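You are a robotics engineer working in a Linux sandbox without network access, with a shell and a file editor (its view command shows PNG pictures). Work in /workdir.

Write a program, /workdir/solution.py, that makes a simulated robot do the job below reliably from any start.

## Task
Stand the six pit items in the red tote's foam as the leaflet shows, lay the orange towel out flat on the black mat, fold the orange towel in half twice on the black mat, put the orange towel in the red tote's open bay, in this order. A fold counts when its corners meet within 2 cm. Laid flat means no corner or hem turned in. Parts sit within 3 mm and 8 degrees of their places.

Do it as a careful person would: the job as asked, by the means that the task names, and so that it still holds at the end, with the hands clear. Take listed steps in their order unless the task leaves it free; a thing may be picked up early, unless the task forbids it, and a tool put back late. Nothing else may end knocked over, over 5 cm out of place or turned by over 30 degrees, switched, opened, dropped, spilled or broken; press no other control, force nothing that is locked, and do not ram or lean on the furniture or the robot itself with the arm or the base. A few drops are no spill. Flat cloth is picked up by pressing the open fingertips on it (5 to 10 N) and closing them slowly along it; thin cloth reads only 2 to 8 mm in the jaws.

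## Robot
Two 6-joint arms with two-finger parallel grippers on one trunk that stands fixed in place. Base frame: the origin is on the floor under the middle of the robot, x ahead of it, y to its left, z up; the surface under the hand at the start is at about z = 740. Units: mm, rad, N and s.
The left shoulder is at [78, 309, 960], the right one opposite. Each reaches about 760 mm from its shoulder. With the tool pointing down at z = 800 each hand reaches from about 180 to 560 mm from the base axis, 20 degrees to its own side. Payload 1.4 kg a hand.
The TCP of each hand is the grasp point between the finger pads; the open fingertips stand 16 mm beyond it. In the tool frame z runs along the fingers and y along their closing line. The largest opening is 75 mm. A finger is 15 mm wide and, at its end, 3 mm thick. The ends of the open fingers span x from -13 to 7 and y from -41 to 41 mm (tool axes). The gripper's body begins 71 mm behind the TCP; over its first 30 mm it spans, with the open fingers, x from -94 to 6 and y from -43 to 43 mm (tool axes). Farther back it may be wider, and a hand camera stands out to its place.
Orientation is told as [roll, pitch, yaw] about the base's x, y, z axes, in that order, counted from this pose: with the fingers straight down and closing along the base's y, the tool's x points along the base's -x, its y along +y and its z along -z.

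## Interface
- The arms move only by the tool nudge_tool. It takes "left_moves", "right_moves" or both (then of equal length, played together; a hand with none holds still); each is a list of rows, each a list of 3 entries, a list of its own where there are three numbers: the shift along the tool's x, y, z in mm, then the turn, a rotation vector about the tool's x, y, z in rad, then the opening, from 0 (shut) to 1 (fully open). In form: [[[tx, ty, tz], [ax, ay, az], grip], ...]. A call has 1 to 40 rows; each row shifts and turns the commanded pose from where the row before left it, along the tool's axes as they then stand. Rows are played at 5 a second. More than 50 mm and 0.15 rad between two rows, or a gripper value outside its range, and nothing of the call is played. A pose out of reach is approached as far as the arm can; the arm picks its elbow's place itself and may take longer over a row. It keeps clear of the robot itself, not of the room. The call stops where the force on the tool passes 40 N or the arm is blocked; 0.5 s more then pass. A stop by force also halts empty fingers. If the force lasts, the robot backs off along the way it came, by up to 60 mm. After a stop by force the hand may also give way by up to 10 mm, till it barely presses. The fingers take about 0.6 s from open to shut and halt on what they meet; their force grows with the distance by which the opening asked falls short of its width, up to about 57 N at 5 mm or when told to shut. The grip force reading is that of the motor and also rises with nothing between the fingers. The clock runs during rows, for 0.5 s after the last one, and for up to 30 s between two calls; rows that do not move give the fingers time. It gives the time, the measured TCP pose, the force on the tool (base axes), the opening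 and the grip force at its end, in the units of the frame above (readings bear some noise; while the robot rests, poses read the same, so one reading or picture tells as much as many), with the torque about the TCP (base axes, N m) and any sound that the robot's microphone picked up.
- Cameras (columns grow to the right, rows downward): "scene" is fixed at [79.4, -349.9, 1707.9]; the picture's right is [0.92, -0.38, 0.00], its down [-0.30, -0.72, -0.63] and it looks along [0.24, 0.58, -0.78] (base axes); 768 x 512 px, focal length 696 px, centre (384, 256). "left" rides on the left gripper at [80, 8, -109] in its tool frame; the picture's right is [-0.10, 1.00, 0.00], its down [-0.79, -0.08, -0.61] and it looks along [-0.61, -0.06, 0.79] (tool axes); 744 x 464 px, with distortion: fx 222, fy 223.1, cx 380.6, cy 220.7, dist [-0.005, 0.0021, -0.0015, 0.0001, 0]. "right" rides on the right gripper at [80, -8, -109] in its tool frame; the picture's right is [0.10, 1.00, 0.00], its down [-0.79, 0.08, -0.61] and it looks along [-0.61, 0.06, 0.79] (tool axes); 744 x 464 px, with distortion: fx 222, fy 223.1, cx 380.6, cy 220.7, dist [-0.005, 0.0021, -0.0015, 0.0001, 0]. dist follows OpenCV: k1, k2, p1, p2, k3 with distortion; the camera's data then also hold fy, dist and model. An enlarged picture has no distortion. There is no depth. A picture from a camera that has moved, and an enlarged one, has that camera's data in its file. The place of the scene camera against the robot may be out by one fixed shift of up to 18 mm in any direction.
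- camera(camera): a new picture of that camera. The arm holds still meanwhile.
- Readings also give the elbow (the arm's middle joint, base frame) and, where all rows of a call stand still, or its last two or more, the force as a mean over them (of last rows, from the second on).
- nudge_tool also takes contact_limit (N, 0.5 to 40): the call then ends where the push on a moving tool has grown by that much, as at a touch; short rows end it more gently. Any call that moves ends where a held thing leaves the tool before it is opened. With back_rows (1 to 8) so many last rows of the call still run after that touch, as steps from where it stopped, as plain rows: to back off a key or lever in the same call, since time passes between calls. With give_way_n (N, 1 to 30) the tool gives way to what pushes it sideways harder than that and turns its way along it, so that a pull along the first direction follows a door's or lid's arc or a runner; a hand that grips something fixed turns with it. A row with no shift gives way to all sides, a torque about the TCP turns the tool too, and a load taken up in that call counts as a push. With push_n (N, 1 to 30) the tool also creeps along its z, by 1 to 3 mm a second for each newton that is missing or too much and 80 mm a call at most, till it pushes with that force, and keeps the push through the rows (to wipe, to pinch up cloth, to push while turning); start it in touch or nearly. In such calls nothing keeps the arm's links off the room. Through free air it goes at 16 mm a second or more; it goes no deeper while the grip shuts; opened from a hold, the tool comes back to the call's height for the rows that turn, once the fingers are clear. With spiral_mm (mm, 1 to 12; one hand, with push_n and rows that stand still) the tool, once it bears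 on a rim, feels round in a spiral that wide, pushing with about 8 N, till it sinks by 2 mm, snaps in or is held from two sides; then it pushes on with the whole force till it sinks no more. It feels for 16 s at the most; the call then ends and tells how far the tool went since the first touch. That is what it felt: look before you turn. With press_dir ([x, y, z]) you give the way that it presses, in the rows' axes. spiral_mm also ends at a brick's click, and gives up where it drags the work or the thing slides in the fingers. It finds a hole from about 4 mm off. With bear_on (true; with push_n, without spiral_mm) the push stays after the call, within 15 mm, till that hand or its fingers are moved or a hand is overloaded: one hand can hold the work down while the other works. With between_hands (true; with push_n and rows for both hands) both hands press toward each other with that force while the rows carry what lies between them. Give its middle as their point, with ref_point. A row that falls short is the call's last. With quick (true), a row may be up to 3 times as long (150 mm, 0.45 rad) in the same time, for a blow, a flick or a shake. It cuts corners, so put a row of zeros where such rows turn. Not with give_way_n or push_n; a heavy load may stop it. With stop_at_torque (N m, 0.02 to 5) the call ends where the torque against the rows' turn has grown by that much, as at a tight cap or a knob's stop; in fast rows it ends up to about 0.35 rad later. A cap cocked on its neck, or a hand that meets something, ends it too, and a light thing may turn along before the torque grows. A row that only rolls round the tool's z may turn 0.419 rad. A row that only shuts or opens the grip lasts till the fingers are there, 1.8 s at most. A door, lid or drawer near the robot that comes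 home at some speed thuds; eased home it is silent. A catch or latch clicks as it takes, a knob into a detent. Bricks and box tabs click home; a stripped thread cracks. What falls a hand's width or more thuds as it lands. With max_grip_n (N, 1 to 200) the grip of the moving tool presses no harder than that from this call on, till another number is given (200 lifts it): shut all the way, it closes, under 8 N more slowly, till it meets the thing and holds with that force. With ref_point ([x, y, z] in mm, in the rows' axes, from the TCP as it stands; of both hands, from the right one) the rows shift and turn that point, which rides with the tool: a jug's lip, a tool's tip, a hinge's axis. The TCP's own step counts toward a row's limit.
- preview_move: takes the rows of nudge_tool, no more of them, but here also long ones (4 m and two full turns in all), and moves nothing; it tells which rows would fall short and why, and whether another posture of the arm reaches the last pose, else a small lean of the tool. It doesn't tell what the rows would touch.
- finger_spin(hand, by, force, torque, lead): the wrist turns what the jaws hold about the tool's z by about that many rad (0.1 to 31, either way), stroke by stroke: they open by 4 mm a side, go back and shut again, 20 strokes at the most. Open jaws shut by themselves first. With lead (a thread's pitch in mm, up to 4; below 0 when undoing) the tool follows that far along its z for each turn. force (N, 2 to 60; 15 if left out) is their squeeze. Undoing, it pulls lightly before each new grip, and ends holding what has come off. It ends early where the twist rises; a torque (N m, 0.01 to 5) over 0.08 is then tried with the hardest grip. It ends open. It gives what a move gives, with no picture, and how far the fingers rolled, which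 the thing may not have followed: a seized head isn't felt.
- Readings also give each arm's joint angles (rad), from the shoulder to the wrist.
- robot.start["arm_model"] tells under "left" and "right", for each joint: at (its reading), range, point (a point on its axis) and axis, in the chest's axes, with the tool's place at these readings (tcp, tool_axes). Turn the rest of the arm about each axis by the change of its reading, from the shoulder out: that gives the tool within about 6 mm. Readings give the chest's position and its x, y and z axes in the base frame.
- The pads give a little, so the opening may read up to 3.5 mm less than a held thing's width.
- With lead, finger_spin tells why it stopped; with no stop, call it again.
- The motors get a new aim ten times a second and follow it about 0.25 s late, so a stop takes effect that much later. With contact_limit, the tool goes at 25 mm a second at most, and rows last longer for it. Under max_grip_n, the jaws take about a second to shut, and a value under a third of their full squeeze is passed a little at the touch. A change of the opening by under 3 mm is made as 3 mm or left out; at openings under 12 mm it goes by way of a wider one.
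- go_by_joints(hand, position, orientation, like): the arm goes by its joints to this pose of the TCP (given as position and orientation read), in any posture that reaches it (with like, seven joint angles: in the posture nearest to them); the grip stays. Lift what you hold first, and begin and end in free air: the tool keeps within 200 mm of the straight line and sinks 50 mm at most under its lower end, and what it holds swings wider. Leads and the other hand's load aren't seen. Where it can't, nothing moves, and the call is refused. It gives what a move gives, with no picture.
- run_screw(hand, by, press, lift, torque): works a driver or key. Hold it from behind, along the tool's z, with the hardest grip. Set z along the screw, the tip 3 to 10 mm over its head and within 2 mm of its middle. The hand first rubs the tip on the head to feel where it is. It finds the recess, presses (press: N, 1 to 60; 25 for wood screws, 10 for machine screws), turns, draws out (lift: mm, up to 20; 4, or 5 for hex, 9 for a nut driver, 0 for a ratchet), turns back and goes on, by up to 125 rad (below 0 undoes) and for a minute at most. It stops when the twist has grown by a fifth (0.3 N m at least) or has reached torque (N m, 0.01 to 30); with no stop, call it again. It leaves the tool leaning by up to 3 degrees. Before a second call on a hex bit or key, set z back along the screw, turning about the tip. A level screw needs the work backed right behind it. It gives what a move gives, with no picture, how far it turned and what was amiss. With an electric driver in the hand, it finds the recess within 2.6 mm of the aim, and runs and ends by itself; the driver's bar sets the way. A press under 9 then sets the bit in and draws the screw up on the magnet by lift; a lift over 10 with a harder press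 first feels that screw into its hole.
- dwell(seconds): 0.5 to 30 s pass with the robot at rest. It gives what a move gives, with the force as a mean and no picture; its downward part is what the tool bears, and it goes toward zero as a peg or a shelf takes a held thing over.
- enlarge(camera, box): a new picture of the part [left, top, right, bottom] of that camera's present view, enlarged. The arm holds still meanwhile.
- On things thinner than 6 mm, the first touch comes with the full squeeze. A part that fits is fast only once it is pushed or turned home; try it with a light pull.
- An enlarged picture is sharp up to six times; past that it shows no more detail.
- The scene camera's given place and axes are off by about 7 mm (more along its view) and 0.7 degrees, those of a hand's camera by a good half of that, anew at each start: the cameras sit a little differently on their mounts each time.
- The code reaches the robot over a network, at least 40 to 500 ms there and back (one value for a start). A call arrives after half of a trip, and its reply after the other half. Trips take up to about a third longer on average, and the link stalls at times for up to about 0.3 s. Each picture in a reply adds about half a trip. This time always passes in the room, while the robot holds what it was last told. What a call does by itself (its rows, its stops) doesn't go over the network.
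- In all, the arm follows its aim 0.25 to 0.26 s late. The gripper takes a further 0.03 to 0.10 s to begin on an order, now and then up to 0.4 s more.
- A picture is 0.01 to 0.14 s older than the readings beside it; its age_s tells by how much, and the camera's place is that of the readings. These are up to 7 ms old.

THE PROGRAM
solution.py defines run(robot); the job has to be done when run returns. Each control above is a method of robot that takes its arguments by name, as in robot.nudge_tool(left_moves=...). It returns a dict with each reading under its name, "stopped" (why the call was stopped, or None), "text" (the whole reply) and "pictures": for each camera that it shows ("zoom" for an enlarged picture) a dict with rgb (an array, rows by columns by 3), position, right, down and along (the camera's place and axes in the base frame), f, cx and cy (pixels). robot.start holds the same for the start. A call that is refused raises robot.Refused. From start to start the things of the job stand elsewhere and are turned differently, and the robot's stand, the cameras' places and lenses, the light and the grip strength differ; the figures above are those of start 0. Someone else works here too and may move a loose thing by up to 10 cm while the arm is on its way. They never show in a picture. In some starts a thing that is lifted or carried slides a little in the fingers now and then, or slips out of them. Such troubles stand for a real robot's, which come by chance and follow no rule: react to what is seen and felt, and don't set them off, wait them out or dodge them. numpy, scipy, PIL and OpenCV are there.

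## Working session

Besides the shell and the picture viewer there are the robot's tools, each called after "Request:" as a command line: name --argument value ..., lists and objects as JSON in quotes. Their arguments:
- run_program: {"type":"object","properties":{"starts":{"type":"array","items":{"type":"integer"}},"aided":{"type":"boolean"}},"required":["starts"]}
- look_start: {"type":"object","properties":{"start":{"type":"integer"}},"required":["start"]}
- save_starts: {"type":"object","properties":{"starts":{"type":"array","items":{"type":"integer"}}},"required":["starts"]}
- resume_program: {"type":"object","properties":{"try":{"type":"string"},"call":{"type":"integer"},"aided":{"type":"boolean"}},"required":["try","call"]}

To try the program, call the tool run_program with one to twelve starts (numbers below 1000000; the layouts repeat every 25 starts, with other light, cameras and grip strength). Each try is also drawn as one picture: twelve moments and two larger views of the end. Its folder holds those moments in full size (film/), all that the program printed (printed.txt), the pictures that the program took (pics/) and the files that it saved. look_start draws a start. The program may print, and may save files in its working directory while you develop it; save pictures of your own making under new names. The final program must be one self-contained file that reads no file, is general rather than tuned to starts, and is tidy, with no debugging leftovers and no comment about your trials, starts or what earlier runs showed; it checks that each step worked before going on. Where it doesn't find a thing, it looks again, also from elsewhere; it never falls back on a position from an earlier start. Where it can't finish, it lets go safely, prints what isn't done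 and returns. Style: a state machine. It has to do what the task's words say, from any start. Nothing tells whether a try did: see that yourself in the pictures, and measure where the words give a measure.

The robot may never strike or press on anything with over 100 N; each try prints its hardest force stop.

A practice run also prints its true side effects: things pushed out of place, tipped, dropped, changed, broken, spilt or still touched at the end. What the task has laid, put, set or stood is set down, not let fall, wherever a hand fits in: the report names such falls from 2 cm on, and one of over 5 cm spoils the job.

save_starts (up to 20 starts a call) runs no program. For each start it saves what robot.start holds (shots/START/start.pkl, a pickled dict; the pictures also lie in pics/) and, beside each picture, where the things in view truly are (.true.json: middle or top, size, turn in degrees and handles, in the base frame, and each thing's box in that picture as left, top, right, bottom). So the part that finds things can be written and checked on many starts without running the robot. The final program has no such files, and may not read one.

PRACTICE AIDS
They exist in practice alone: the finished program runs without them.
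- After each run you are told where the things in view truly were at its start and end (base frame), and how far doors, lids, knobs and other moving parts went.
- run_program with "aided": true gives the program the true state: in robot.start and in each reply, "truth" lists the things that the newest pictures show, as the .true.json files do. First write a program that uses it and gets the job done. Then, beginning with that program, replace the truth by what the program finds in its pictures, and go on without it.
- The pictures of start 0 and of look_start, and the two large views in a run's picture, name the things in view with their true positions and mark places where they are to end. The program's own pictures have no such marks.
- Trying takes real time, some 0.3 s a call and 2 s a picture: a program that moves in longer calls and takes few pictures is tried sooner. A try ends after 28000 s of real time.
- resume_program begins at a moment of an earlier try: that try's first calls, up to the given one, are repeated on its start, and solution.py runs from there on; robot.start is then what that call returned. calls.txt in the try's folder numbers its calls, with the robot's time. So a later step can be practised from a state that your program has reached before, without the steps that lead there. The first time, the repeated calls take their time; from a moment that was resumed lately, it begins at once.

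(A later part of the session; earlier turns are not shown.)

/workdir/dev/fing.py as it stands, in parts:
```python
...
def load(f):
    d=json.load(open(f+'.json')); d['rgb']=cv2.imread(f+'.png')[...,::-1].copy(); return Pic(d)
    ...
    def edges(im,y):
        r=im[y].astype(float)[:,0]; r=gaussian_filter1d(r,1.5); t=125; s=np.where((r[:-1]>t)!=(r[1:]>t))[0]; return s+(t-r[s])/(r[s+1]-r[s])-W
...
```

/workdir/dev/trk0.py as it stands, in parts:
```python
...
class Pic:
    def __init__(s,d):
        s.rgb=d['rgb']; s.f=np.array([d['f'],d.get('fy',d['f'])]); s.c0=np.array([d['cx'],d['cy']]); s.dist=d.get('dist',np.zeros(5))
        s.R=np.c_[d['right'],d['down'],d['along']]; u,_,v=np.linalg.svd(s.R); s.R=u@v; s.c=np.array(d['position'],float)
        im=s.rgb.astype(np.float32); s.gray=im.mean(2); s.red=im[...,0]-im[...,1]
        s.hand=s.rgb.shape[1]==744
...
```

View /workdir/pics/m1.jpg

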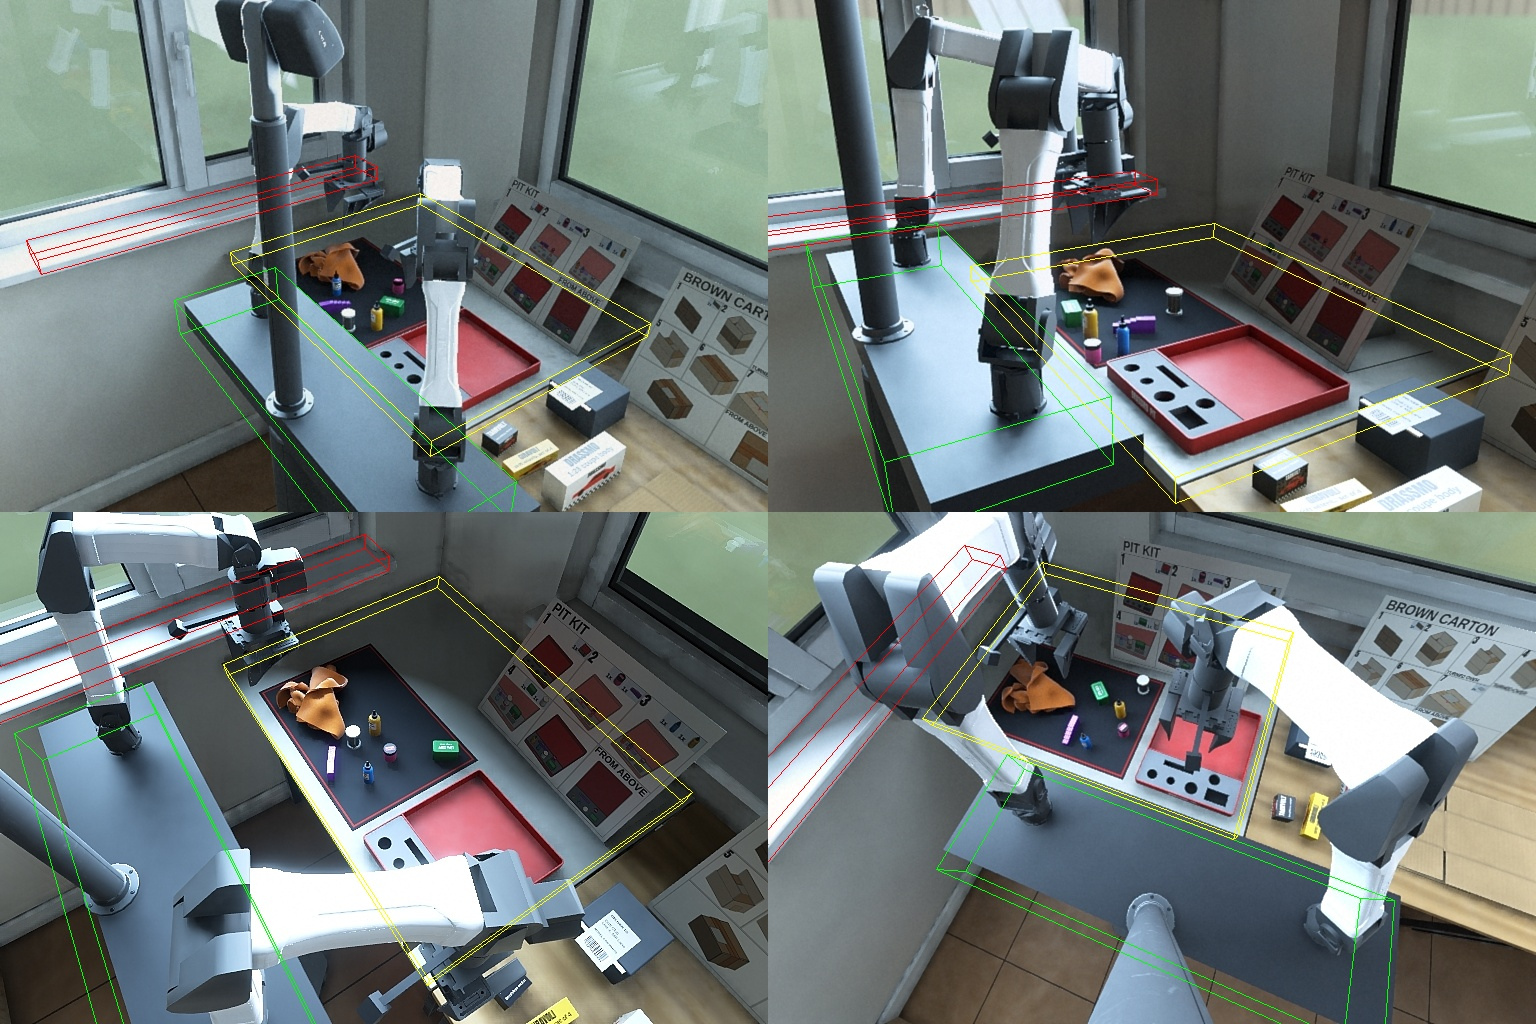

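```bash
cd /workdir
cat > src/00_head.py <<'E'
"""Packs the pit kit: six items into the tote's foam, then the towel, flattened and folded twice.

Lengths are in mm, angles in rad. The world frame lies on the middle of the mat's top: x across the
mat toward the leaflet, y along it away from the tote, z up. The readings of the arms are off by
degrees, so every picture is matched against the mat's red line, the tote and the fingers, and a
Kalman filter learns from this where the hands and cameras truly are.
"""
import itertools
from dataclasses import dataclass

import cv2
import numpy as np
from scipy.ndimage import gaussian_filter1d, maximum_filter1d
from scipy.spatial.transform import Rotation


class StepFailed(Exception):
    """A step did not work; the state machine decides whether to try it again."""
E
cat > src/10_arm.py <<'E'
# ---------------------------------------------------------------- poses and the arms' geometry

HANDS = ("left", "right")
SIDE = {"left": 1, "right": -1}
OTHER = {"left": "right", "right": "left"}
FULL_OPENING = 75.0
FINGERTIP = 16.0
UP = np.array([0.0, 0.0, 1.0])
TOOL_DOWN = np.diag([-1.0, 1.0, -1.0])
UPPER_ARM, FOREARM, WRIST_LINK = 264.0, np.array([-60.0, 0.0, 245.0]), 74.0
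WRIST_TO_TCP = np.array([44.0, 0.0, 166.3])
ELBOW_STRAIGHT = np.arctan2(60, 245)
JOINT_LOW = np.array([-2.583, -1.536, ELBOW_STRAIGHT + 0.2, -1.536, 0.3, -2.059])
JOINT_HIGH = np.array([3.019, 2.059, 2.8, 1.536, 2.84, 2.059])


def turn_about(axis, angle):
    """Rotation matrices about one coordinate axis; the angle may be an array."""
    angle = np.asarray(angle, float)
    i, j = (axis + 1) % 3, (axis + 2) % 3
    turn = np.zeros(angle.shape + (3, 3))
    turn[..., axis, axis] = 1
    turn[..., i, i] = turn[..., j, j] = np.cos(angle)
    turn[..., j, i] = np.sin(angle)
    turn[..., i, j] = -np.sin(angle)
    return turn


def from_rotvec(vector):
    return Rotation.from_rotvec(vector).as_matrix()


def to_rotvec(matrix):
    return Rotation.from_matrix(matrix).as_rotvec()


def wrap(angle):
    return (angle + np.pi) % (2 * np.pi) - np.pi


def length(vectors):
    return np.linalg.norm(vectors, axis=-1)


def unit(vectors):
    return vectors / (np.linalg.norm(vectors, axis=-1, keepdims=True) + 1e-9)


def heading(vector):
    return np.arctan2(vector[..., 1], vector[..., 0])


def at_height(points, z):
    points = np.asarray(points, float)
    return np.stack(np.broadcast_arrays(points[..., 0], points[..., 1], z), -1)


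def pose(place, turn=np.eye(3)):
    """4x4 poses from places and rotation matrices, broadcast against each other."""
    place = np.asarray(place, float)
    out = np.zeros(np.broadcast_shapes(place.shape[:-1], turn.shape[:-2]) + (4, 4))
    out[..., :3, :3], out[..., :3, 3], out[..., 3, 3] = turn, place, 1
    return out


def flat_pose(x, y, yaw, z=0.0):
    return pose(np.stack(np.broadcast_arrays(x, y, z), -1), turn_about(2, yaw))


def inverse(frame):
    return np.linalg.inv(frame)


def carry(frame, points):
    """Points (rows) given in a frame, or in each of many frames, told outside it."""
    return points @ np.swapaxes(frame[..., :3, :3], -1, -2) + frame[..., None, :3, 3]


def shifted(frame, by):
    return pose(frame[..., :3, 3] + by, frame[..., :3, :3])


def twisted(frame, twist):
    """The frame turned about its own origin by twist[:3] and shifted by twist[3:6]."""
    return pose(frame[:3, 3] + twist[3:6], from_rotvec(twist[:3]) @ frame[:3, :3])


def twist_between(a, b):
    return np.r_[to_rotvec(b[:3, :3] @ a[:3, :3].T), b[:3, 3] - a[:3, 3]]


def tool_turn(azimuth, lean, roll=0.0):
    """Fingers down with the camera behind them, leaning out toward the azimuth, then rolled."""
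    return turn_about(2, azimuth) @ turn_about(1, -np.asarray(lean)) @ TOOL_DOWN @ turn_about(2, roll)


def arm_root(hand):
    return np.array([60.0, 300.0 * SIDE[hand], 960.0])


def link_frames(hand, q):
    """Base-frame poses of the six links and the tool; q may hold many postures."""
    s = SIDE[hand]
    q = np.moveaxis(q, -1, 0)
    steps = [pose(arm_root(hand), turn_about(2, -s * q[0])),
             pose([20, 0, 0], turn_about(1, q[1])),
             pose([0, 0, UPPER_ARM], turn_about(1, q[2])),
             pose(FOREARM, turn_about(1, q[3])),
             pose([0, 0, WRIST_LINK], turn_about(0, s * (np.pi / 2 - q[4]))),
             pose([0, 0, 0], turn_about(2, -s * q[5])),
             pose(WRIST_TO_TCP)]
    return list(itertools.accumulate(steps, np.matmul))


def solve_joints(hand, tool):
    """Joint angles for base-frame tool poses, and how far they stay from the joints' ends."""
    s = SIDE[hand]
    wrist = tool[..., :3, 3] - tool[..., :3, :3] @ WRIST_TO_TCP - arm_root(hand)
    azimuth = heading(wrist)
    turn = turn_about(2, -azimuth) @ tool[..., :3, :3]
    pitch = np.arctan2(turn[..., 0, 2], turn[..., 2, 2])
    out = length(wrist[..., :2]) - 20 - WRIST_LINK * np.sin(pitch)
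    up = wrist[..., 2] - WRIST_LINK * np.cos(pitch)
    fore = length(FOREARM)
    cosine = (out ** 2 + up ** 2 - UPPER_ARM ** 2 - fore ** 2) / (2 * UPPER_ARM * fore)
    bend = np.arccos(np.clip(cosine, -1, 1))
    shoulder = np.arctan2(out, up) - np.arctan2(fore * np.sin(bend), UPPER_ARM + fore * np.cos(bend))
    elbow = bend + ELBOW_STRAIGHT
    q = np.stack([-s * azimuth, shoulder, elbow, wrap(pitch - shoulder - elbow),
                  np.pi / 2 + s * np.arcsin(np.clip(turn[..., 1, 2], -1, 1)),
                  -s * np.arctan2(turn[..., 1, 0], turn[..., 1, 1])], -1)
    return q, np.minimum(q - JOINT_LOW, JOINT_HIGH - q).min(-1) - np.maximum(cosine - 1, 0)


def camera_mount(hand):
    s = SIDE[hand]
    return pose([80.1, 7.8 * s, -109.4], turn_about(2, np.pi / 2 + 0.0974 * s) @ turn_about(0, -0.6589))


# Sections of a finger: tool z, x of its front, x of its back, thickness.
FINGER_SECTIONS = [(16, 3.5, -6.3, 1.5), (11, 6.5, -11, 2), (0, 6.5, -21, 4), (-15, 6.5, -35, 6.6),
                   (-30, 6.5, -49, 13), (-46, 6.5, -62, 20), (-66, 6.5, -72, 24)]
BODY_CORNERS = np.array(list(itertools.product((6, -44, -94), (-45, 0, 45), (-68, -101))), float)
HAND_BALLS = np.array([(-44, 0, -125, 36), (-44, 0, -170, 40), (88, 0, -120, 20), (50, 0, -140, 12),
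                       (15, 0, -140, 12)], float)


def finger_points(opening, side):
    return np.array([(x, side * (opening / 2 + y), z) for z, front, back, thick in FINGER_SECTIONS
                     for x in (front, (front + back) / 2, back) for y in (0, thick)])


def hand_balls(opening):
    """Points and radii, in the tool frame, that stand for the gripper and its camera."""
    points = np.vstack([finger_points(opening, 1), finger_points(opening, -1), BODY_CORNERS])
    return np.vstack([points, HAND_BALLS[:, :3]]), np.r_[np.zeros(len(points)), HAND_BALLS[:, 3]]


def arm_balls(hand, q):
    """Base-frame points and radii that stand for the arm from its shoulder to its wrist."""
    frames = link_frames(hand, q)
    share = np.linspace(0, 1, 6)[:, None]
    points = np.concatenate([carry(frames[1], share * [0, 0, UPPER_ARM]),
                             carry(frames[2], share * [0, 0, FOREARM[2]] + [FOREARM[0], 0, 0]),
                             carry(frames[3], np.array([(-45.0, 0, 30), (-60.0, 0, WRIST_LINK)]))], -2)
    return points, np.full(points.shape[-2], 45.0)
E
cat > src/20_picture.py <<'E'
# ---------------------------------------------------------------- pictures and edge fitting

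class Picture:
    """A camera's picture with its lens, its pose in the world and the pixels the robot hides."""

    def __init__(self, data, camera):
        self.camera = camera
        self.rgb = np.asarray(data["rgb"], np.float32)
        self.size = np.array(self.rgb.shape[1::-1])
        self.focal = np.array([data["f"], data.get("fy", data["f"])])
        self.centre = np.array([data["cx"], data["cy"]]) - 0.5
        self.dist = np.asarray(data.get("dist", np.zeros(5)))
        axes = np.column_stack([data["right"], data["down"], data["along"]])
        self.stated = pose(data["position"], from_rotvec(to_rotvec(axes)))
        self.frame = self.stated
        self.hidden = np.zeros(self.rgb.shape[:2], np.uint8)
        self.locked = False
        r, g, b = cv2.split(self.rgb)
        self.grey = (r + g + b) / 3
        self.red = r - np.maximum(g, b) - 1.5 * np.maximum(g - b - 0.1 * g, 0)

    @property
    def eye(self):
        return self.frame[:3, 3]

    def depth(self, points):
        return (points - self.eye) @ self.frame[:3, 2]

    def distort(self, xy):
        x, y = xy[..., 0], xy[..., 1]
        k1, k2, p1, p2 = self.dist[:4]
        r2 = np.minimum(x * x + y * y, 6)
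        k = 1 + r2 * (k1 + r2 * k2)
        return np.stack([x * k + 2 * p1 * x * y + p2 * (r2 + 2 * x * x),
                         y * k + p1 * (r2 + 2 * y * y) + 2 * p2 * x * y], -1)

    def project(self, points, frame=None):
        frame = self.frame if frame is None else frame
        local = (points - frame[:3, 3]) @ frame[:3, :3]
        depth = np.maximum(local[..., 2], length(local[..., :2]) / 8 + 1e-6)
        return self.distort(local[..., :2] / depth[..., None]) * self.focal + self.centre

    def rays(self, pixels):
        xy = (pixels - self.centre) / self.focal
        return unit(at_height(2 * xy - self.distort(xy), 1.0)) @ self.frame[:3, :3].T

    def on_plane(self, pixels, z):
        rays = self.rays(pixels)
        return self.eye + rays * ((z - self.eye[2]) / np.minimum(rays[..., 2:], -1e-3))

    def sample(self, image, pixels):
        flat = pixels.reshape(-1, 2).astype(np.float32)
        rows = np.resize(flat, (len(flat) // 1024 + 1, 1024, 2))
        values = cv2.remap(image, rows, None, cv2.INTER_LINEAR, borderMode=cv2.BORDER_REPLICATE)
        return values.reshape((-1,) + image.shape[2:])[:len(flat)].reshape(pixels.shape[:-1] + image.shape[2:])

    def within(self, pixels, border=3):
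        return ((pixels > border) & (pixels < self.size - 1 - border)).all(-1)

    def shows(self, pixels):
        return self.within(pixels) & (self.sample(self.hidden, pixels) == 0)

    def hide_hull(self, points, margin):
        hull = cv2.convexHull(np.int32(self.project(points)))
        width = 2 * margin * self.focal[0] / max(np.median(self.depth(points)), 50)
        cv2.fillConvexPoly(self.hidden, hull, 255)
        cv2.polylines(self.hidden, [hull], True, 255, max(1, int(width)))

    def hide_balls(self, points, radii):
        for pixel, depth, radius in zip(self.project(points), self.depth(points), radii):
            if depth > 2 * radius:
                slant = np.hypot(1, length((pixel - self.centre) / self.focal))
                cv2.circle(self.hidden, np.int32(pixel).tolist(), int(radius * slant * self.focal[0] / depth), 255, -1)

    def profiles(self, image, pixels, normals, steps):
        """The image across each edge, averaged a little along it."""
        along = np.arange(-2, 3)[:, None] * (normals[:, None, None, ::-1] * [1, -1])
        across = pixels[:, None] + steps[:, None] * normals[:, None]
        return self.sample(image, across[:, :, None] + along).mean(2)


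def rise(profiles):
    """Height of the step at each place of profiles that are sampled every half pixel."""
    return 5 * gaussian_filter1d(profiles, 2, axis=1, order=1)


def any_step(picture, pixels, normals, steps):
    return length(rise(picture.profiles(picture.rgb, pixels, normals, steps)))


def image_normals(project, points, tangents, outward):
    """Unit normals of edges in the picture, and pixels per mm along them."""
    pixels = project(points)
    normals = unit(project(points + tangents) - pixels)[:, ::-1] * [1, -1]
    scale = np.sum((project(points + outward) - pixels) * normals, 1)
    return normals * np.where(scale < 0, -1, 1)[:, None], abs(scale)


@dataclass
class Edges:
    """Sample points of a model's edges in one picture."""
    project: object     # change of the parameters -> pixels
    normals: np.ndarray
    respond: object     # pixels, normals, steps -> edge strength at each step
    noise: object       # pixels


@dataclass
class Fit:
    change: np.ndarray
    cov: np.ndarray
    matched: int = 0
    share: float = 0.0


def search_edges(strength, steps, slope, start, cov):
    """The parameters whose edges best meet the measured strengths, by annealed sampling."""
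    rng = np.random.default_rng(0)
    root = np.linalg.cholesky(cov)
    gain = slope @ root
    merit = np.maximum(strength, 0) / (np.maximum(strength, 0) + 20)
    rows = np.arange(len(slope))
    pool = rng.normal(size=(2500, len(cov)))
    slack = steps[-1] / 6
    while True:
        width = max(slack * 2, 1)
        blurred = gaussian_filter1d(maximum_filter1d(merit, int(width) | 1, axis=1), width / 2, axis=1)
        columns = np.clip(np.rint((pool @ gain.T - slope @ start - steps[0]) * 2), 0, len(steps) - 1)
        score = blurred[rows, columns.astype(int)].mean(1) - 0.002 * np.sum(pool ** 2, 1)
        best = pool[np.argsort(-score)[:25]]
        if slack < 1:
            return root @ best[0]
        spread = np.linalg.inv(gain.T @ gain / len(gain) * len(cov) / slack ** 2 + 4 * np.eye(len(cov)))
        jitter = rng.normal(size=(1000, len(cov))) @ np.linalg.cholesky(spread).T
        pool = np.vstack([best, np.repeat(best, 40, 0) + jitter])
        slack *= 0.72


def nearest_peaks(strength, steps, expected, window):
    """Sub-pixel offset of the best edge near each expected offset, and whether there is one."""
    before, middle, after = strength[:, :-2], strength[:, 1:-1], strength[:, 2:]
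    apart = (steps[1:-1] - expected[:, None]) / window
    merit = np.where((middle >= before) & (middle > after) & (middle > 7), middle * (1 - apart ** 2), 0)
    pick = np.arange(len(merit)), merit.argmax(1)
    bend = np.minimum(before[pick] - 2 * middle[pick] + after[pick], -1e-6)
    fine = np.clip(0.25 * (before[pick] - after[pick]) / bend, -0.5, 0.5)
    return steps[1:-1][pick[1]] + fine, merit[pick] > 0


def fit_edges(edges_at, cov):
    """Robust fit of a model's edges, under a zero-mean prior on the change of its parameters."""
    change, probe = np.zeros(len(cov)), np.sqrt(np.diag(cov)) * 0.01
    prior = np.linalg.inv(cov)
    for stage in range(3):
        sets = [edges for edges in edges_at(change) if len(edges.normals)]
        if sum(len(edges.normals) for edges in sets) < 12:
            return Fit(np.zeros(len(cov)), cov)
        pixels = [edges.project(change) for edges in sets]
        slope = np.vstack([np.column_stack([np.sum((edges.project(change + d) - at) * edges.normals, 1)
                                            for d in np.diag(probe)]) for edges, at in zip(sets, pixels)]) / probe
        noise = np.concatenate([np.broadcast_to(edges.noise, len(edges.normals)) for edges in sets])
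        doubt = np.percentile(np.sqrt(np.sum(slope @ cov * slope, 1)), 80) if stage == 0 else 0
        reach = int(min(3 * doubt + 5 * np.median(noise), 110))
        steps = np.arange(-reach - 8, reach + 8.1, 0.5)
        strength = np.vstack([edges.respond(at, edges.normals, steps) for edges, at in zip(sets, pixels)])
        strength, steps, start = strength[:, 16:-16], steps[16:-16], change
        if stage == 0:
            change = search_edges(strength, steps, slope, start, cov)
        for window in (4, 3, 3) if stage < 2 else (3, 2, 2):
            found, valid = nearest_peaks(strength, steps, slope @ (change - start), window * noise)
            for _ in range(3):
                miss = (found - slope @ (change - start)) / noise
                weight = valid / noise ** 2 / (1 + (miss / (0.25 * window)) ** 2)
                information = prior + slope.T * weight @ slope
                change = np.linalg.solve(information, slope.T * weight @ (found + slope @ start))
    matched = valid & (abs(miss) < 0.8)
    return Fit(change, np.linalg.inv(information), int(matched.sum()), float(matched.mean()))
E
cat > src/25_station.py <<'E'
# ---------------------------------------------------------------- the mat, the tote and the calibration

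MAT_HALF = np.array([165.0, 230.0])
MAT_LINE_HALF = np.array([157.15, 222.0])
MAT_HEIGHT = 742.0
TOTE_HALF = np.array([150.0, 130.0])
TOTE_BESIDE_MAT = np.array([-10.0, -390.0])
RIM_TOP, FOAM_TOP, POCKET_FLOOR, BAY_FLOOR = 26.0, 24.0, 12.0, 2.0
BAY_MIDDLE, BAY_HALF = np.array([46.5, 0.0]), np.array([100.0, 127.0])
FOAM_MIDDLE, FOAM_HALF = np.array([-102.0, 0.0]), np.array([45.0, 126.8])
POCKET_GAP = 0.7
# Middle in the tote's frame, then the radius or the half sides of what belongs there.
POCKETS = {"pink grease pot": ((-78, -60), (14,)), "purple step gauge": ((-78, 35), (7, 40)),
           "blue cleaner bottle": ((-120, 42), (10.5,)), "yellow oil bottle": ((-120, 92), (13,)),
           "green battery tin": ((-120, -78), (16, 28)), "clear wheel tube": ((-120, -12), (16,))}
RED_LINE, TOTE_RIM, FOAM_EDGE, POCKET_RIM, POCKET_FOOT = range(5)


def ring(count):
    angles = np.arange(count) * 2 * np.pi / count
    return np.column_stack([np.cos(angles), np.sin(angles)])


def outline(half, spacing, inset=0.0):
    """Points and outward normals round a circle (one half size) or a rectangle (two)."""
    if len(half) == 1:
        normals = ring(int(2 * np.pi * half[0] / spacing))
        return normals * half[0], normals
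    points, normals = [], []
    for normal in ring(4).round():
        along = normal[::-1]
        end = abs(along @ half) - inset
        for t in np.linspace(-end, end, max(2, int(2 * end / spacing))):
            points.append(normal * half + t * along)
            normals.append(normal)
    return np.array(points), np.array(normals)


def station_model(filled):
    """Edge points, their outward normals and kinds; all but the red line are in the tote's frame."""
    parts = [(RED_LINE, (0, 0), 0.1, outline(MAT_LINE_HALF, 9, 8)),
             (TOTE_RIM, (0, 0), RIM_TOP, outline(TOTE_HALF, 12, 14)),
             (FOAM_EDGE, FOAM_MIDDLE, FOAM_TOP + 0.8, outline(FOAM_HALF, 9, 10))]
    for name, (middle, half) in POCKETS.items():
        if name not in filled:
            edge = outline(np.add(half, POCKET_GAP), 4.5, 4)
            parts += [(POCKET_RIM, middle, FOAM_TOP, edge), (POCKET_FOOT, middle, POCKET_FLOOR, edge)]
    return (np.vstack([at_height(edge[0] + middle, z) for _, middle, z, edge in parts]),
            np.vstack([at_height(edge[1], 0.0) for *_, edge in parts]),
            np.concatenate([np.full(len(edge[0]), kind) for kind, *_, edge in parts]))


def station_edges(picture, tote, model, change):
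    """The station's edges as the camera, moved by change[:6], sees them with the tote moved by the rest."""
    def placed(d, points, kinds):
        return np.where((kinds == RED_LINE)[:, None], points, carry(flat_pose(*(tote + d[6:])), points))

    local, outward, kinds = model
    frame = twisted(picture.frame, change)
    points = placed(change, local, kinds)
    outward = placed(change, local + outward, kinds) - points
    normals, scale = image_normals(lambda p: picture.project(p, frame), points, np.cross(UP, outward), outward)
    view = frame[:3, 3] - points
    facing = np.sum(view * outward, 1) / view[:, 2]
    seen = picture.shows(picture.project(points, frame)) & (scale > 0.12)
    seen &= (kinds != TOTE_RIM) | (facing < 0)
    seen &= (kinds != POCKET_RIM) | (facing > 0.02)
    seen &= (kinds != POCKET_FOOT) | ((facing * scale < -0.35) & (length(view[:, :2]) < 0.7 * view[:, 2]))
    local, kinds, scale = local[seen], kinds[seen], scale[seen]

    def respond(pixels, directions, steps):
        red = picture.profiles(picture.red, pixels, directions, steps)
        grey = picture.profiles(picture.grey, pixels, directions, steps)
        strength = rise(np.where((kinds >= POCKET_RIM)[:, None], grey, red))
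        strength[kinds == TOTE_RIM] *= -1
        widths = np.where(kinds == RED_LINE, np.clip(np.rint(scale * 4), 2, 24), 0)
        for width in set(widths) - {0}:
            strength[widths == width] = -2.5 * width ** 2 * gaussian_filter1d(red[widths == width], width, order=2)
        return strength

    return [Edges(lambda d: picture.project(placed(d, local, kinds), twisted(picture.frame, d)),
                  normals[seen], respond, np.maximum(1.0, scale * np.where(kinds == FOAM_EDGE, 0.9, 0.45)))]


def finger_edges(picture, mount, opening, change):
    """The straight edges of both fingers, as seen from the camera's mount moved by change."""
    lines = np.array([[(6.5, 2.3, 8.3), (6.5, 6.1, -13)], [(6.5, 7.3, -17), (6.5, 17.0, -40)],
                      [(2, 0, 16), (-5, 0, 16)], [(-7.8, 0, 14.65), (-27.8, 0, -7.25)]])
    share = np.linspace(0, 1, 12)[:, None, None]
    points = (lines[:, 0] + share * (lines[:, 1] - lines[:, 0])).reshape(-1, 3) + [0, opening / 2, 0]
    tangents = np.tile(unit(lines[:, 1] - lines[:, 0]), (len(share), 1))
    points, tangents = (np.vstack([rows, rows * [1, -1, 1]]) for rows in (points, tangents))
    frame = twisted(mount, change)
    seen = picture.within(picture.project(points, frame))
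    normals, _ = image_normals(lambda p: picture.project(p, frame), points[seen], tangents[seen], UP)
    return [Edges(lambda d: picture.project(points[seen], twisted(mount, d)), normals,
                  lambda *where: any_step(picture, *where), max(1.0, picture.focal[0] / 500))]


def station_guesses(picture):
    """Likely poses (x, y, yaw) of the mat in the base frame, from where the picture is red."""
    cell, half = 8.0, 72
    x, y = np.meshgrid(np.arange(-450, 1400, cell), np.arange(-1200, 1200, cell), indexing="ij")
    pixels = picture.project(np.stack([x, y, np.full_like(x, MAT_HEIGHT + 8)], -1), picture.stated)
    inside = picture.within(pixels)
    area = np.float32(picture.red > 18 + 0.15 * picture.grey)
    line = cv2.morphologyEx(cv2.GaussianBlur(picture.red, (0, 0), 0.8), cv2.MORPH_TOPHAT, np.ones((9, 9)))
    line = cv2.dilate(np.float32((line > 16) & (picture.red > 0)), np.ones((5, 5)))
    area, line = (np.float32(picture.sample(image, pixels) * inside) for image in (area, line))
    line = cv2.GaussianBlur(line, (0, 0), 1.5)
    grid = (np.moveaxis(np.indices((2 * half + 1,) * 2), 0, -1) - half) * cell
    found = []
    for yaw in np.radians(np.arange(-100, 100, 4)):
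        local = grid @ turn_about(2, yaw)[:2, :2]
        off_line = (abs(local) - MAT_LINE_HALF).max(-1)
        off_bay = (abs(local - TOTE_BESIDE_MAT - BAY_MIDDLE) - BAY_HALF).max(-1)
        score = 0
        for image, on, off in ((line, abs(off_line) < 6, abs(abs(off_line) - 35) < 6),
                               (area, off_bay < 0, abs(off_bay - 35) < 20)):
            score = score + cv2.matchTemplate(image, np.float32(on / on.sum() - off / off.sum()), cv2.TM_CCORR)
        i, j = np.unravel_index(score.argmax(), score.shape)
        found.append((score[i, j], x[i + half, 0], y[0, j + half], yaw))
    return [guess[1:] for guess in sorted(found, reverse=True)[:3]]


class Calibration:
    """Kalman filter over the robot's stand, the tote's place, the cameras' mounts and the arms' errors."""

    JOINT_AXES = (2, 1, 1, 1, 0, 2)
    LINK_MASSES = (0, 1.5, 1.0, 0.5, 0.4, 0.7)
    PLAY = np.r_[[0.002] * 3, [0.004] * 3, [0.5] * 3]

    def __init__(self, mat):
        links = [np.r_[np.where(np.arange(3) == axis, 0.025, 0.004), [1.2] * 3] for axis in self.JOINT_AXES]
        doubts = {"stand": [0.002, 0.002, 0.06, 25, 25, 3], "tote": [15, 15, 0.04], "scene": [0.009] * 3 + [12] * 3}
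        for hand in HANDS:
            doubts[hand, "links"] = np.r_[np.concatenate(links), [0.004] * 6, [0.004] * 6]
            doubts[hand, "play"] = self.PLAY
            doubts[hand, "mount"] = [0.005] * 3 + [3.0] * 3
        ends = np.cumsum([len(doubt) for doubt in doubts.values()])
        self.part = {name: slice(end - len(doubt), end) for (name, doubt), end in zip(doubts.items(), ends)}
        self.cov = np.diag(np.concatenate(list(doubts.values())) ** 2)
        self.mean = np.zeros(len(self.cov))
        self.mean[self.part["tote"]] = [*TOTE_BESIDE_MAT, 0]
        self.first_stand = inverse(flat_pose(*mat, MAT_HEIGHT))
        self.last_seen = {hand: np.zeros(6) for hand in HANDS}

    def __getitem__(self, name):
        return self.mean[self.part[name]]

    @property
    def base(self):
        """The base frame's pose in the world."""
        return twisted(np.eye(4), self["stand"]) @ self.first_stand

    @property
    def tote(self):
        return flat_pose(*self["tote"])

    def mount(self, hand):
        return twisted(camera_mount(hand), self[hand, "mount"])

    def error_slopes(self, hand, q):
        """How the link errors (offsets, sag, backlash) and the passing play twist the tool, in base axes."""
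        frames = link_frames(hand, q)
        places = np.array([frame[:3, 3] for frame in frames])
        middles = (places[:-1] + places[1:]) / 2
        links, joints, loads = [], [], []
        for i, (frame, axis) in enumerate(zip(frames, self.JOINT_AXES)):
            turn = frame[:3, :3]
            links.append(np.block([[turn, np.zeros((3, 3))], [np.cross(turn.T, places[6] - places[i]).T, turn]]))
            joints.append(links[-1][:, axis])
            loads.append(np.cross(self.LINK_MASSES[i:] @ (middles[i:] - places[i]), UP) @ turn[:, axis] / 100)
        joints, loads = np.array(joints).T, np.array(loads)
        return (np.hstack(links + [joints * loads, joints * np.tanh(loads / 0.15)]),
                np.hstack([joints, np.eye(6)[:, 3:]]))

    def play_left(self, hand, q):
        return np.exp(-length(q - self.last_seen[hand]) / 1.5 - 0.03)

    def error(self, hand, q):
        links, play = self.error_slopes(hand, q)
        return links @ self[hand, "links"] + play @ self[hand, "play"] * self.play_left(hand, q) / np.exp(-0.03)

    def true_pose(self, hand, read, q):
        return self.base @ twisted(read, self.error(hand, q))

    def reading_for(self, hand, tool):
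        """What the arm reads when its tool truly is at this world pose."""
        wanted = read = inverse(self.base) @ tool
        for _ in range(2):
            read = twisted(wanted, -self.error(hand, solve_joints(hand, read)[0]))
        return read

    def slope(self, name):
        return np.eye(len(self.mean))[self.part[name]]

    def absorb(self, slope, fit):
        prior = slope @ self.cov @ slope.T
        gain = np.linalg.solve(prior, slope @ self.cov).T
        self.mean += gain @ fit.change
        self.cov -= gain @ (prior - fit.cov) @ gain.T
        self.cov = (self.cov + self.cov.T) / 2

    def loosen(self, name, doubt):
        self.cov[self.part[name], self.part[name]] += np.diag(np.square(doubt))

    def see_fingers(self, picture, opening):
        slope = self.slope((picture.camera, "mount"))
        mount = self.mount(picture.camera)
        fit = fit_edges(lambda d: finger_edges(picture, mount, opening, d), slope @ self.cov @ slope.T)
        if fit.share > 0.7:
            self.absorb(slope, fit)
        return fit.share > 0.7

    def camera_frame(self, picture, read, q):
        """The camera's world pose, and the slope of its twist against the filter's state."""
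        def lever(turn, origin):
            return np.block([[turn, np.zeros((3, 3))], [np.cross(turn.T, frame[:3, 3] - origin).T, turn]])

        name, base = picture.camera, self.base
        if name == "scene":
            frame = base @ twisted(picture.stated, self["scene"])
            slope = lever(base[:3, :3], frame[:3, 3]) @ self.slope("scene")
        else:
            tool = self.true_pose(name, read, q)
            frame = tool @ self.mount(name)
            links, play = self.error_slopes(name, q)
            slope = (lever(base[:3, :3], tool[:3, 3])
                     @ (links @ self.slope((name, "links")) + play @ self.slope((name, "play")))
                     + lever(tool[:3, :3], frame[:3, 3]) @ self.slope((name, "mount")))
        return frame, slope + lever(np.eye(3), self["stand"][3:]) @ self.slope("stand")

    def see_station(self, picture, read=None, q=None, filled=()):
        """Matches the mat and the tote in the picture, learns from it and sets the picture's pose."""
        if picture.camera != "scene":
            kept, part = self.play_left(picture.camera, q), self.part[picture.camera, "play"]
            self.mean[part] *= kept
            self.cov[part] *= kept
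            self.cov[:, part] *= kept
            self.loosen((picture.camera, "play"), self.PLAY * np.sqrt(1 - kept ** 2))
            self.last_seen[picture.camera] = q
        picture.frame, slope = self.camera_frame(picture, read, q)
        slope = np.vstack([slope, self.slope("tote")])
        model = station_model(filled)
        fit = fit_edges(lambda d: station_edges(picture, self["tote"], model, d), slope @ self.cov @ slope.T)
        picture.locked = fit.matched >= 25 and fit.share > 0.45
        if picture.locked:
            self.absorb(slope, fit)
            picture.frame = twisted(picture.frame, fit.change)
        return fit


def find_station(pictures):
    """A calibration started from the best match of the mat and the tote in any of the pictures."""
    best, most = None, 50
    for picture in pictures:
        for guess in station_guesses(picture):
            calibration = Calibration(guess)
            picture.frame = calibration.base @ picture.stated
            doubt = np.r_[[0.025 if picture.camera == "scene" else 0.05] * 3, [12] * 3, 8, 8, 0.02]
            model = station_model(())
            fit = fit_edges(lambda d: station_edges(picture, calibration["tote"], model, d), np.diag(doubt ** 2))
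            merit = fit.matched * fit.share * (2 if picture.camera == "scene" else 1)
            if merit > most:
                best, most = calibration, merit
    return best
E
cat > dev/build.py <<'E'
import glob,sys
parts=[open(f).read().rstrip()+'\n' for f in sorted(glob.glob('/workdir/src/*.py'))]
code='\n\n'.join(parts)
open('/workdir/dev/lib.py','w').write(code)
if len(sys.argv)>1:
    if sys.argv[1]!='final':
        code+='\n\n'+open('/workdir/dev/harness.py').read()+'\n\n'+open(sys.argv[1]).read()
    open('/workdir/solution.py','w').write(code)
    compile(code,'solution.py','exec')
E
cat > dev/t_find.py <<'E'
import pickle,json,glob,time
from lib import *
for s in range(32):
    d=pickle.load(open(f'shots/{s}/start.pkl','rb')); T={}
    for f in glob.glob(f'shots/{s}/pics/*.true.json'):
        for t in json.load(open(f))['things']: T[t['name']]=t
    t0=time.time()
    pics=[Picture(d['pictures'][c],c) for c in('scene','left','right')]
    cal=find_station(pics)
    if cal is None: print(s,'NONE'); continue
    m=inverse(cal.base); e0=(m[:2,3]-T['black mat']['top'][:2]).round()
    o=''
    for p in pics:
        if p.camera=='scene': f=cal.see_station(p)
        else:
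            h=p.camera; ok=cal.see_fingers(p,75.); q=np.delete(d[h+'_joint angles'],2)
            read=link_frames(h,q)[6]; p.frame=cal.mount(h)
            for sd in(1,-1): p.hide_hull(finger_points(75,sd),2)
            p.hide_hull(BODY_CORNERS,2)
            f=cal.see_station(p,read,q); o+=f' {int(ok)} {cal[h,"mount"][3:].round(1)}'
        o+=f' {p.camera[0]} {f.matched} {f.share:.2f};'
    m=inverse(cal.base)
    print(s,e0,(m[:3,3]-T['black mat']['top']).round(1),round(np.degrees(heading(m[:3,0]))-90-T['black mat']['yaw'],1),cal['tote'][:2].round(1),o,'%.1fs'%(time.time()-t0))
E
python3 dev/build.py; python3 dev/t_find.py
```

```text
Traceback (most recent call last):
  File "/workdir/dev/t_find.py", line 9, in <module>
    cal=find_station(pics)
  File "/workdir/dev/lib.py", line 630, in find_station
    fit = fit_edges(lambda d: station_edges(picture, calibration["tote"], model, d), np.diag(doubt ** 2))
  File "/workdir/dev/lib.py", line 358, in fit_edges
    found, valid = nearest_peaks(strength, steps, slope @ (change - start), window * noise)
                   ~~~~~~~~~~~~~^^^^^^^^^^^^^^^^^^^^^^^^^^^^^^^^^^^^^^^^^^^^^^^^^^^^^^^^^^^
  File "/workdir/dev/lib.py", line 330, in nearest_peaks
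    apart = (steps[1:-1] - expected[:, None]) / window
            ~~~~~~~~~~~~~~~~~~~~~~~~~~~~~~~~~~^~~~~~~~
ValueError: operands could not be broadcast together with shapes (317,267) (317,) 
```

```bash
cd /workdir; sed -i 's|expected\[:, None\]) / window$|expected[:, None]) / window[:, None]|' src/20_picture.py; python3 dev/build.py; python3 dev/t_find.py
```

```text
0 [21.  6.] [ 2.6 -0.6 -0.6] -0.1 [ -10.2 -391.1]  s 311 0.98; 1 [-5.6  2.5  6.3] l 287 0.97; 1 [ 4.5 -1.2 -4.2] r 69 0.90; 1.9s
1 [  3. -16.] [ 1.6 -2.3 -0.8] -0.3 [ -10.1 -391.1]  s 299 0.94; 1 [ 1.8  1.8 -0.6] l 286 0.98; 1 [-3.4  1.6  1.9] r 286 0.96; 2.1s
2 [-45. -32.] [ 3.8 -1.7  0.8] 0.2 [ -10.2 -391.2]  s 273 0.80; 1 [0.3 0.3 3.8] l 274 0.96; 1 [-1.1  4.3  4.8] r 277 0.92; 2.0s
3 [11.  8.] [-0.4  4.1 -2.5] 0.6 [  -9.9 -393.7]  s 241 0.80; 1 [-3.1 -2.   5.6] l 214 0.84; 1 [-1.2  1.   6.8] r 277 0.94; 1.9s
4 [-11. -10.] [10.7  0.8  1.6] -0.1 [ -10.2 -390.9]  s 273 0.77; 1 [-1.8 -0.5  4.9] l 291 0.97; 1 [ 1.9 -0.  -1.7] r 291 0.93; 1.9s
5 [-5.  0.] [-1.1  1.3 -1.7] 0.1 [ -10.1 -390.9]  s 206 0.60; 1 [ 1.   2.1 -2.7] l 269 0.92; 1 [ 3.1  3.2 -2.4] r 283 0.94; 2.1s
6 [20. -2.] [ 7.5 -6.8 -1.7] -0.3 [ -10.1 -391. ]  s 225 0.67; 1 [-5.5 -2.7  7.9] l 248 0.92; 1 [-0.3 -1.  -2.7] r 259 0.99; 1.9s
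7 [ 11. -16.] [ 5.5  1.5 -1.3] -0.4 [ -10.4 -390.9]  s 248 0.78; 1 [-11.8  -4.5   7.7] l 248 0.95; 1 [ 0.5 -1.4  5.8] r 306 0.92; 2.1s
8 [-21.   0.] [-8.6 -1.3 -1.8] 0.5 [ -10.1 -391. ]  s 226 0.68; 0 [0.9 0.5 0.6] l 280 0.93; 1 [-5.7  4.3 -1.9] r 249 0.89; 2.0s
9 [ 12. -10.] [ 3.5 -3.8  0.2] -0.4 [ -10.2 -391. ]  s 264 0.78; 1 [-5.6 -1.5  1.5] l 248 0.86; 1 [-4.2 -1.   6.5] r 222 1.00; 1.9s
10 [ -3. -10.] [ 2.6  0.1 -0.6] 0.7 [ -10.2 -391.1]  s 280 0.84; 1 [-0.3  0.4  3.6] l 300 0.97; 1 [-5.2 -0.9  3.1] r 261 0.92; 2.2s
11 [-11.   6.] [11.5 -3.2  1.4] -0.7 [ -10.1 -391.2]  s 294 0.88; 1 [-0.8 -4.   1.7] l 286 0.96; 1 [-1.9 -3.6  3.9] r 269 0.94; 2.1s
12 [7. 0.] [-0.1  1.9 -2.4] -0.7 [ -10.1 -391. ]  s 255 0.80; 1 [-0.8  0.8  2.6] l 234 0.86; 1 [-7.   1.3  2.2] r 224 0.95; 2.0s
13 [-4. 12.] [ 3.5  0.5 -0.5] 0.1 [ -10.3 -390.7]  s 157 0.47; 1 [ 3.8  0.9 -4.7] l 230 0.86; 1 [-4.7 -1.7  8.8] r 244 0.99; 2.0s
14 [-15. -10.] [ 0.5 -0.2 -1.2] 0.6 [ -10.  -390.9]  s 273 0.84; 1 [-3.1  3.1  0.4] l 260 0.94; 1 [0.6 2.3 1.5] r 289 0.94; 2.0s
15 [-51. -10.] [-0.8  1.8 -0.5] 0.4 [ -10.3 -391.1]  s 286 0.89; 1 [-1.9  2.2  0.2] l 274 0.94; 1 [ 1.6  1.  -3.6] r 254 0.94; 2.1s
16 [-29.   8.] [13.3  5.2  0.5] -0.7 [ -10.  -391.2]  s 189 0.56; 1 [-0.1 -4.1 -3.3] l 249 0.93; 1 [-1.8 -1.2  3.1] r 250 0.89; 2.1s
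17 [19.  8.] [ 7.5  6.7 -0.3] -0.1 [ -10.2 -391. ]  s 315 0.89; 1 [-3.6 -1.3 -0.6] l 288 0.98; 1 [-0.2 -4.   0.2] r 236 0.86; 2.1s
18 [7. 8.] [-2.1  4.9 -2.1] 0.0 [ -10.4 -390.8]  s 249 0.75; 1 [ 0.  -2.1  2.9] l 274 0.98; 1 [-1.3  1.3 -4.4] r 220 0.82; 2.0s
19 [ -3. -10.] [ 1.5 -1.8  0.4] 0.8 [ -10.2 -391.2]  s 140 0.42; 1 [ 1.2 -1.3 -0.1] l 287 0.93; 1 [ 3.1 -4.3  2.1] r 264 0.90; 2.1s
20 [ 11. -15.] [ 1.1 -2.6 -1. ] -0.6 [ -10.2 -391. ]  s 207 0.62; 1 [ 2.1  0.1 -3.4] l 102 0.79; 1 [-2.3  0.9  6.9] r 181 0.99; 1.9s
21 [ 9. -2.] [ 0.8 -0.6 -0.9] -0.3 [ -10.1 -391.1]  s 288 0.84; 1 [-5.4 -2.1  1.1] l 261 0.95; 1 [ 1.9 -0.4 -1.9] r 270 0.94; 2.2s
22 [-5.  8.] [-0.8 -0.2 -0.4] 0.3 [ -10.  -391.4]  s 297 0.89; 1 [-4.3  1.8 -1.7] l 282 0.95; 1 [-10.3  -0.6   5.4] r 230 0.88; 2.0s
23 [ -5. -32.] [ 1.6 -3.8 -0.6] 0.1 [ -10.3 -390.9]  s 240 0.71; 1 [-0.8  1.1  2.4] l 285 0.96; 1 [-4.7 -0.2 -2.4] r 239 0.90; 2.1s
24 [-29.   8.] [7.  0.4 0.5] 0.1 [ -10.1 -391.1]  s 249 0.75; 1 [ 1.3 -0.8  3.2] l 271 0.91; 1 [ 2.7  4.  -3. ] r 282 0.93; 2.5s
25 [-19.   6.] [ 1.5  0.6 -0.6] 0.0 [ -10.1 -391.2]  s 290 0.87; 1 [-5.4 -0.6  2.8] l 281 0.95; 1 [-3.6 -0.6  1.8] r 271 0.97; 2.5s
26 [ 3. -8.] [ 2.3 -2.7 -1.4] -0.6 [  -9.9 -391.3]  s 306 0.91; 1 [ 2.6 -1.4  0.7] l 288 0.97; 1 [-5.  -0.2  3.9] r 254 0.93; 1.9s
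27 [  3. -32.] [ 9.6 -1.5 -0.2] 0.1 [ -10.2 -391. ]  s 279 0.92; 1 [-4.3 -1.7  4.8] l 275 0.97; 1 [-6.9 -1.6  0. ] r 274 0.94; 2.0s
28 [  3. -16.] [ 1.4  1.9 -2. ] 0.6 [ -10.2 -391.3]  s 304 0.91; 1 [-2.6  3.   7.3] l 253 0.85; 1 [1.9 1.5 2.1] r 297 0.99; 2.2s
29 [-11. -26.] [15.2  0.9  0.9] -0.0 [ -10.4 -391.2]  s 313 0.93; 1 [2.  1.7 3.7] l 299 0.99; 1 [ 0.4 -5.  -3.3] r 75 0.82; 2.3s
30 [3. 0.] [-0.   2.3 -2.5] -0.1 [ -10.3 -391.2]  s 296 0.90; 1 [-1.2 -2.6 -0.6] l 269 0.97; 1 [-2.7  1.6  2.4] r 281 0.95; 2.1s
31 [-36.   6.] [ 3.7 -0.5 -0.8] -0.0 [ -10.3 -390.8]  s 196 0.58; 1 [ 2.3 -2.7 -1.6] l 237 0.98; 1 [-6.5  3.3  6.7] r 251 1.00; 2.1s
```

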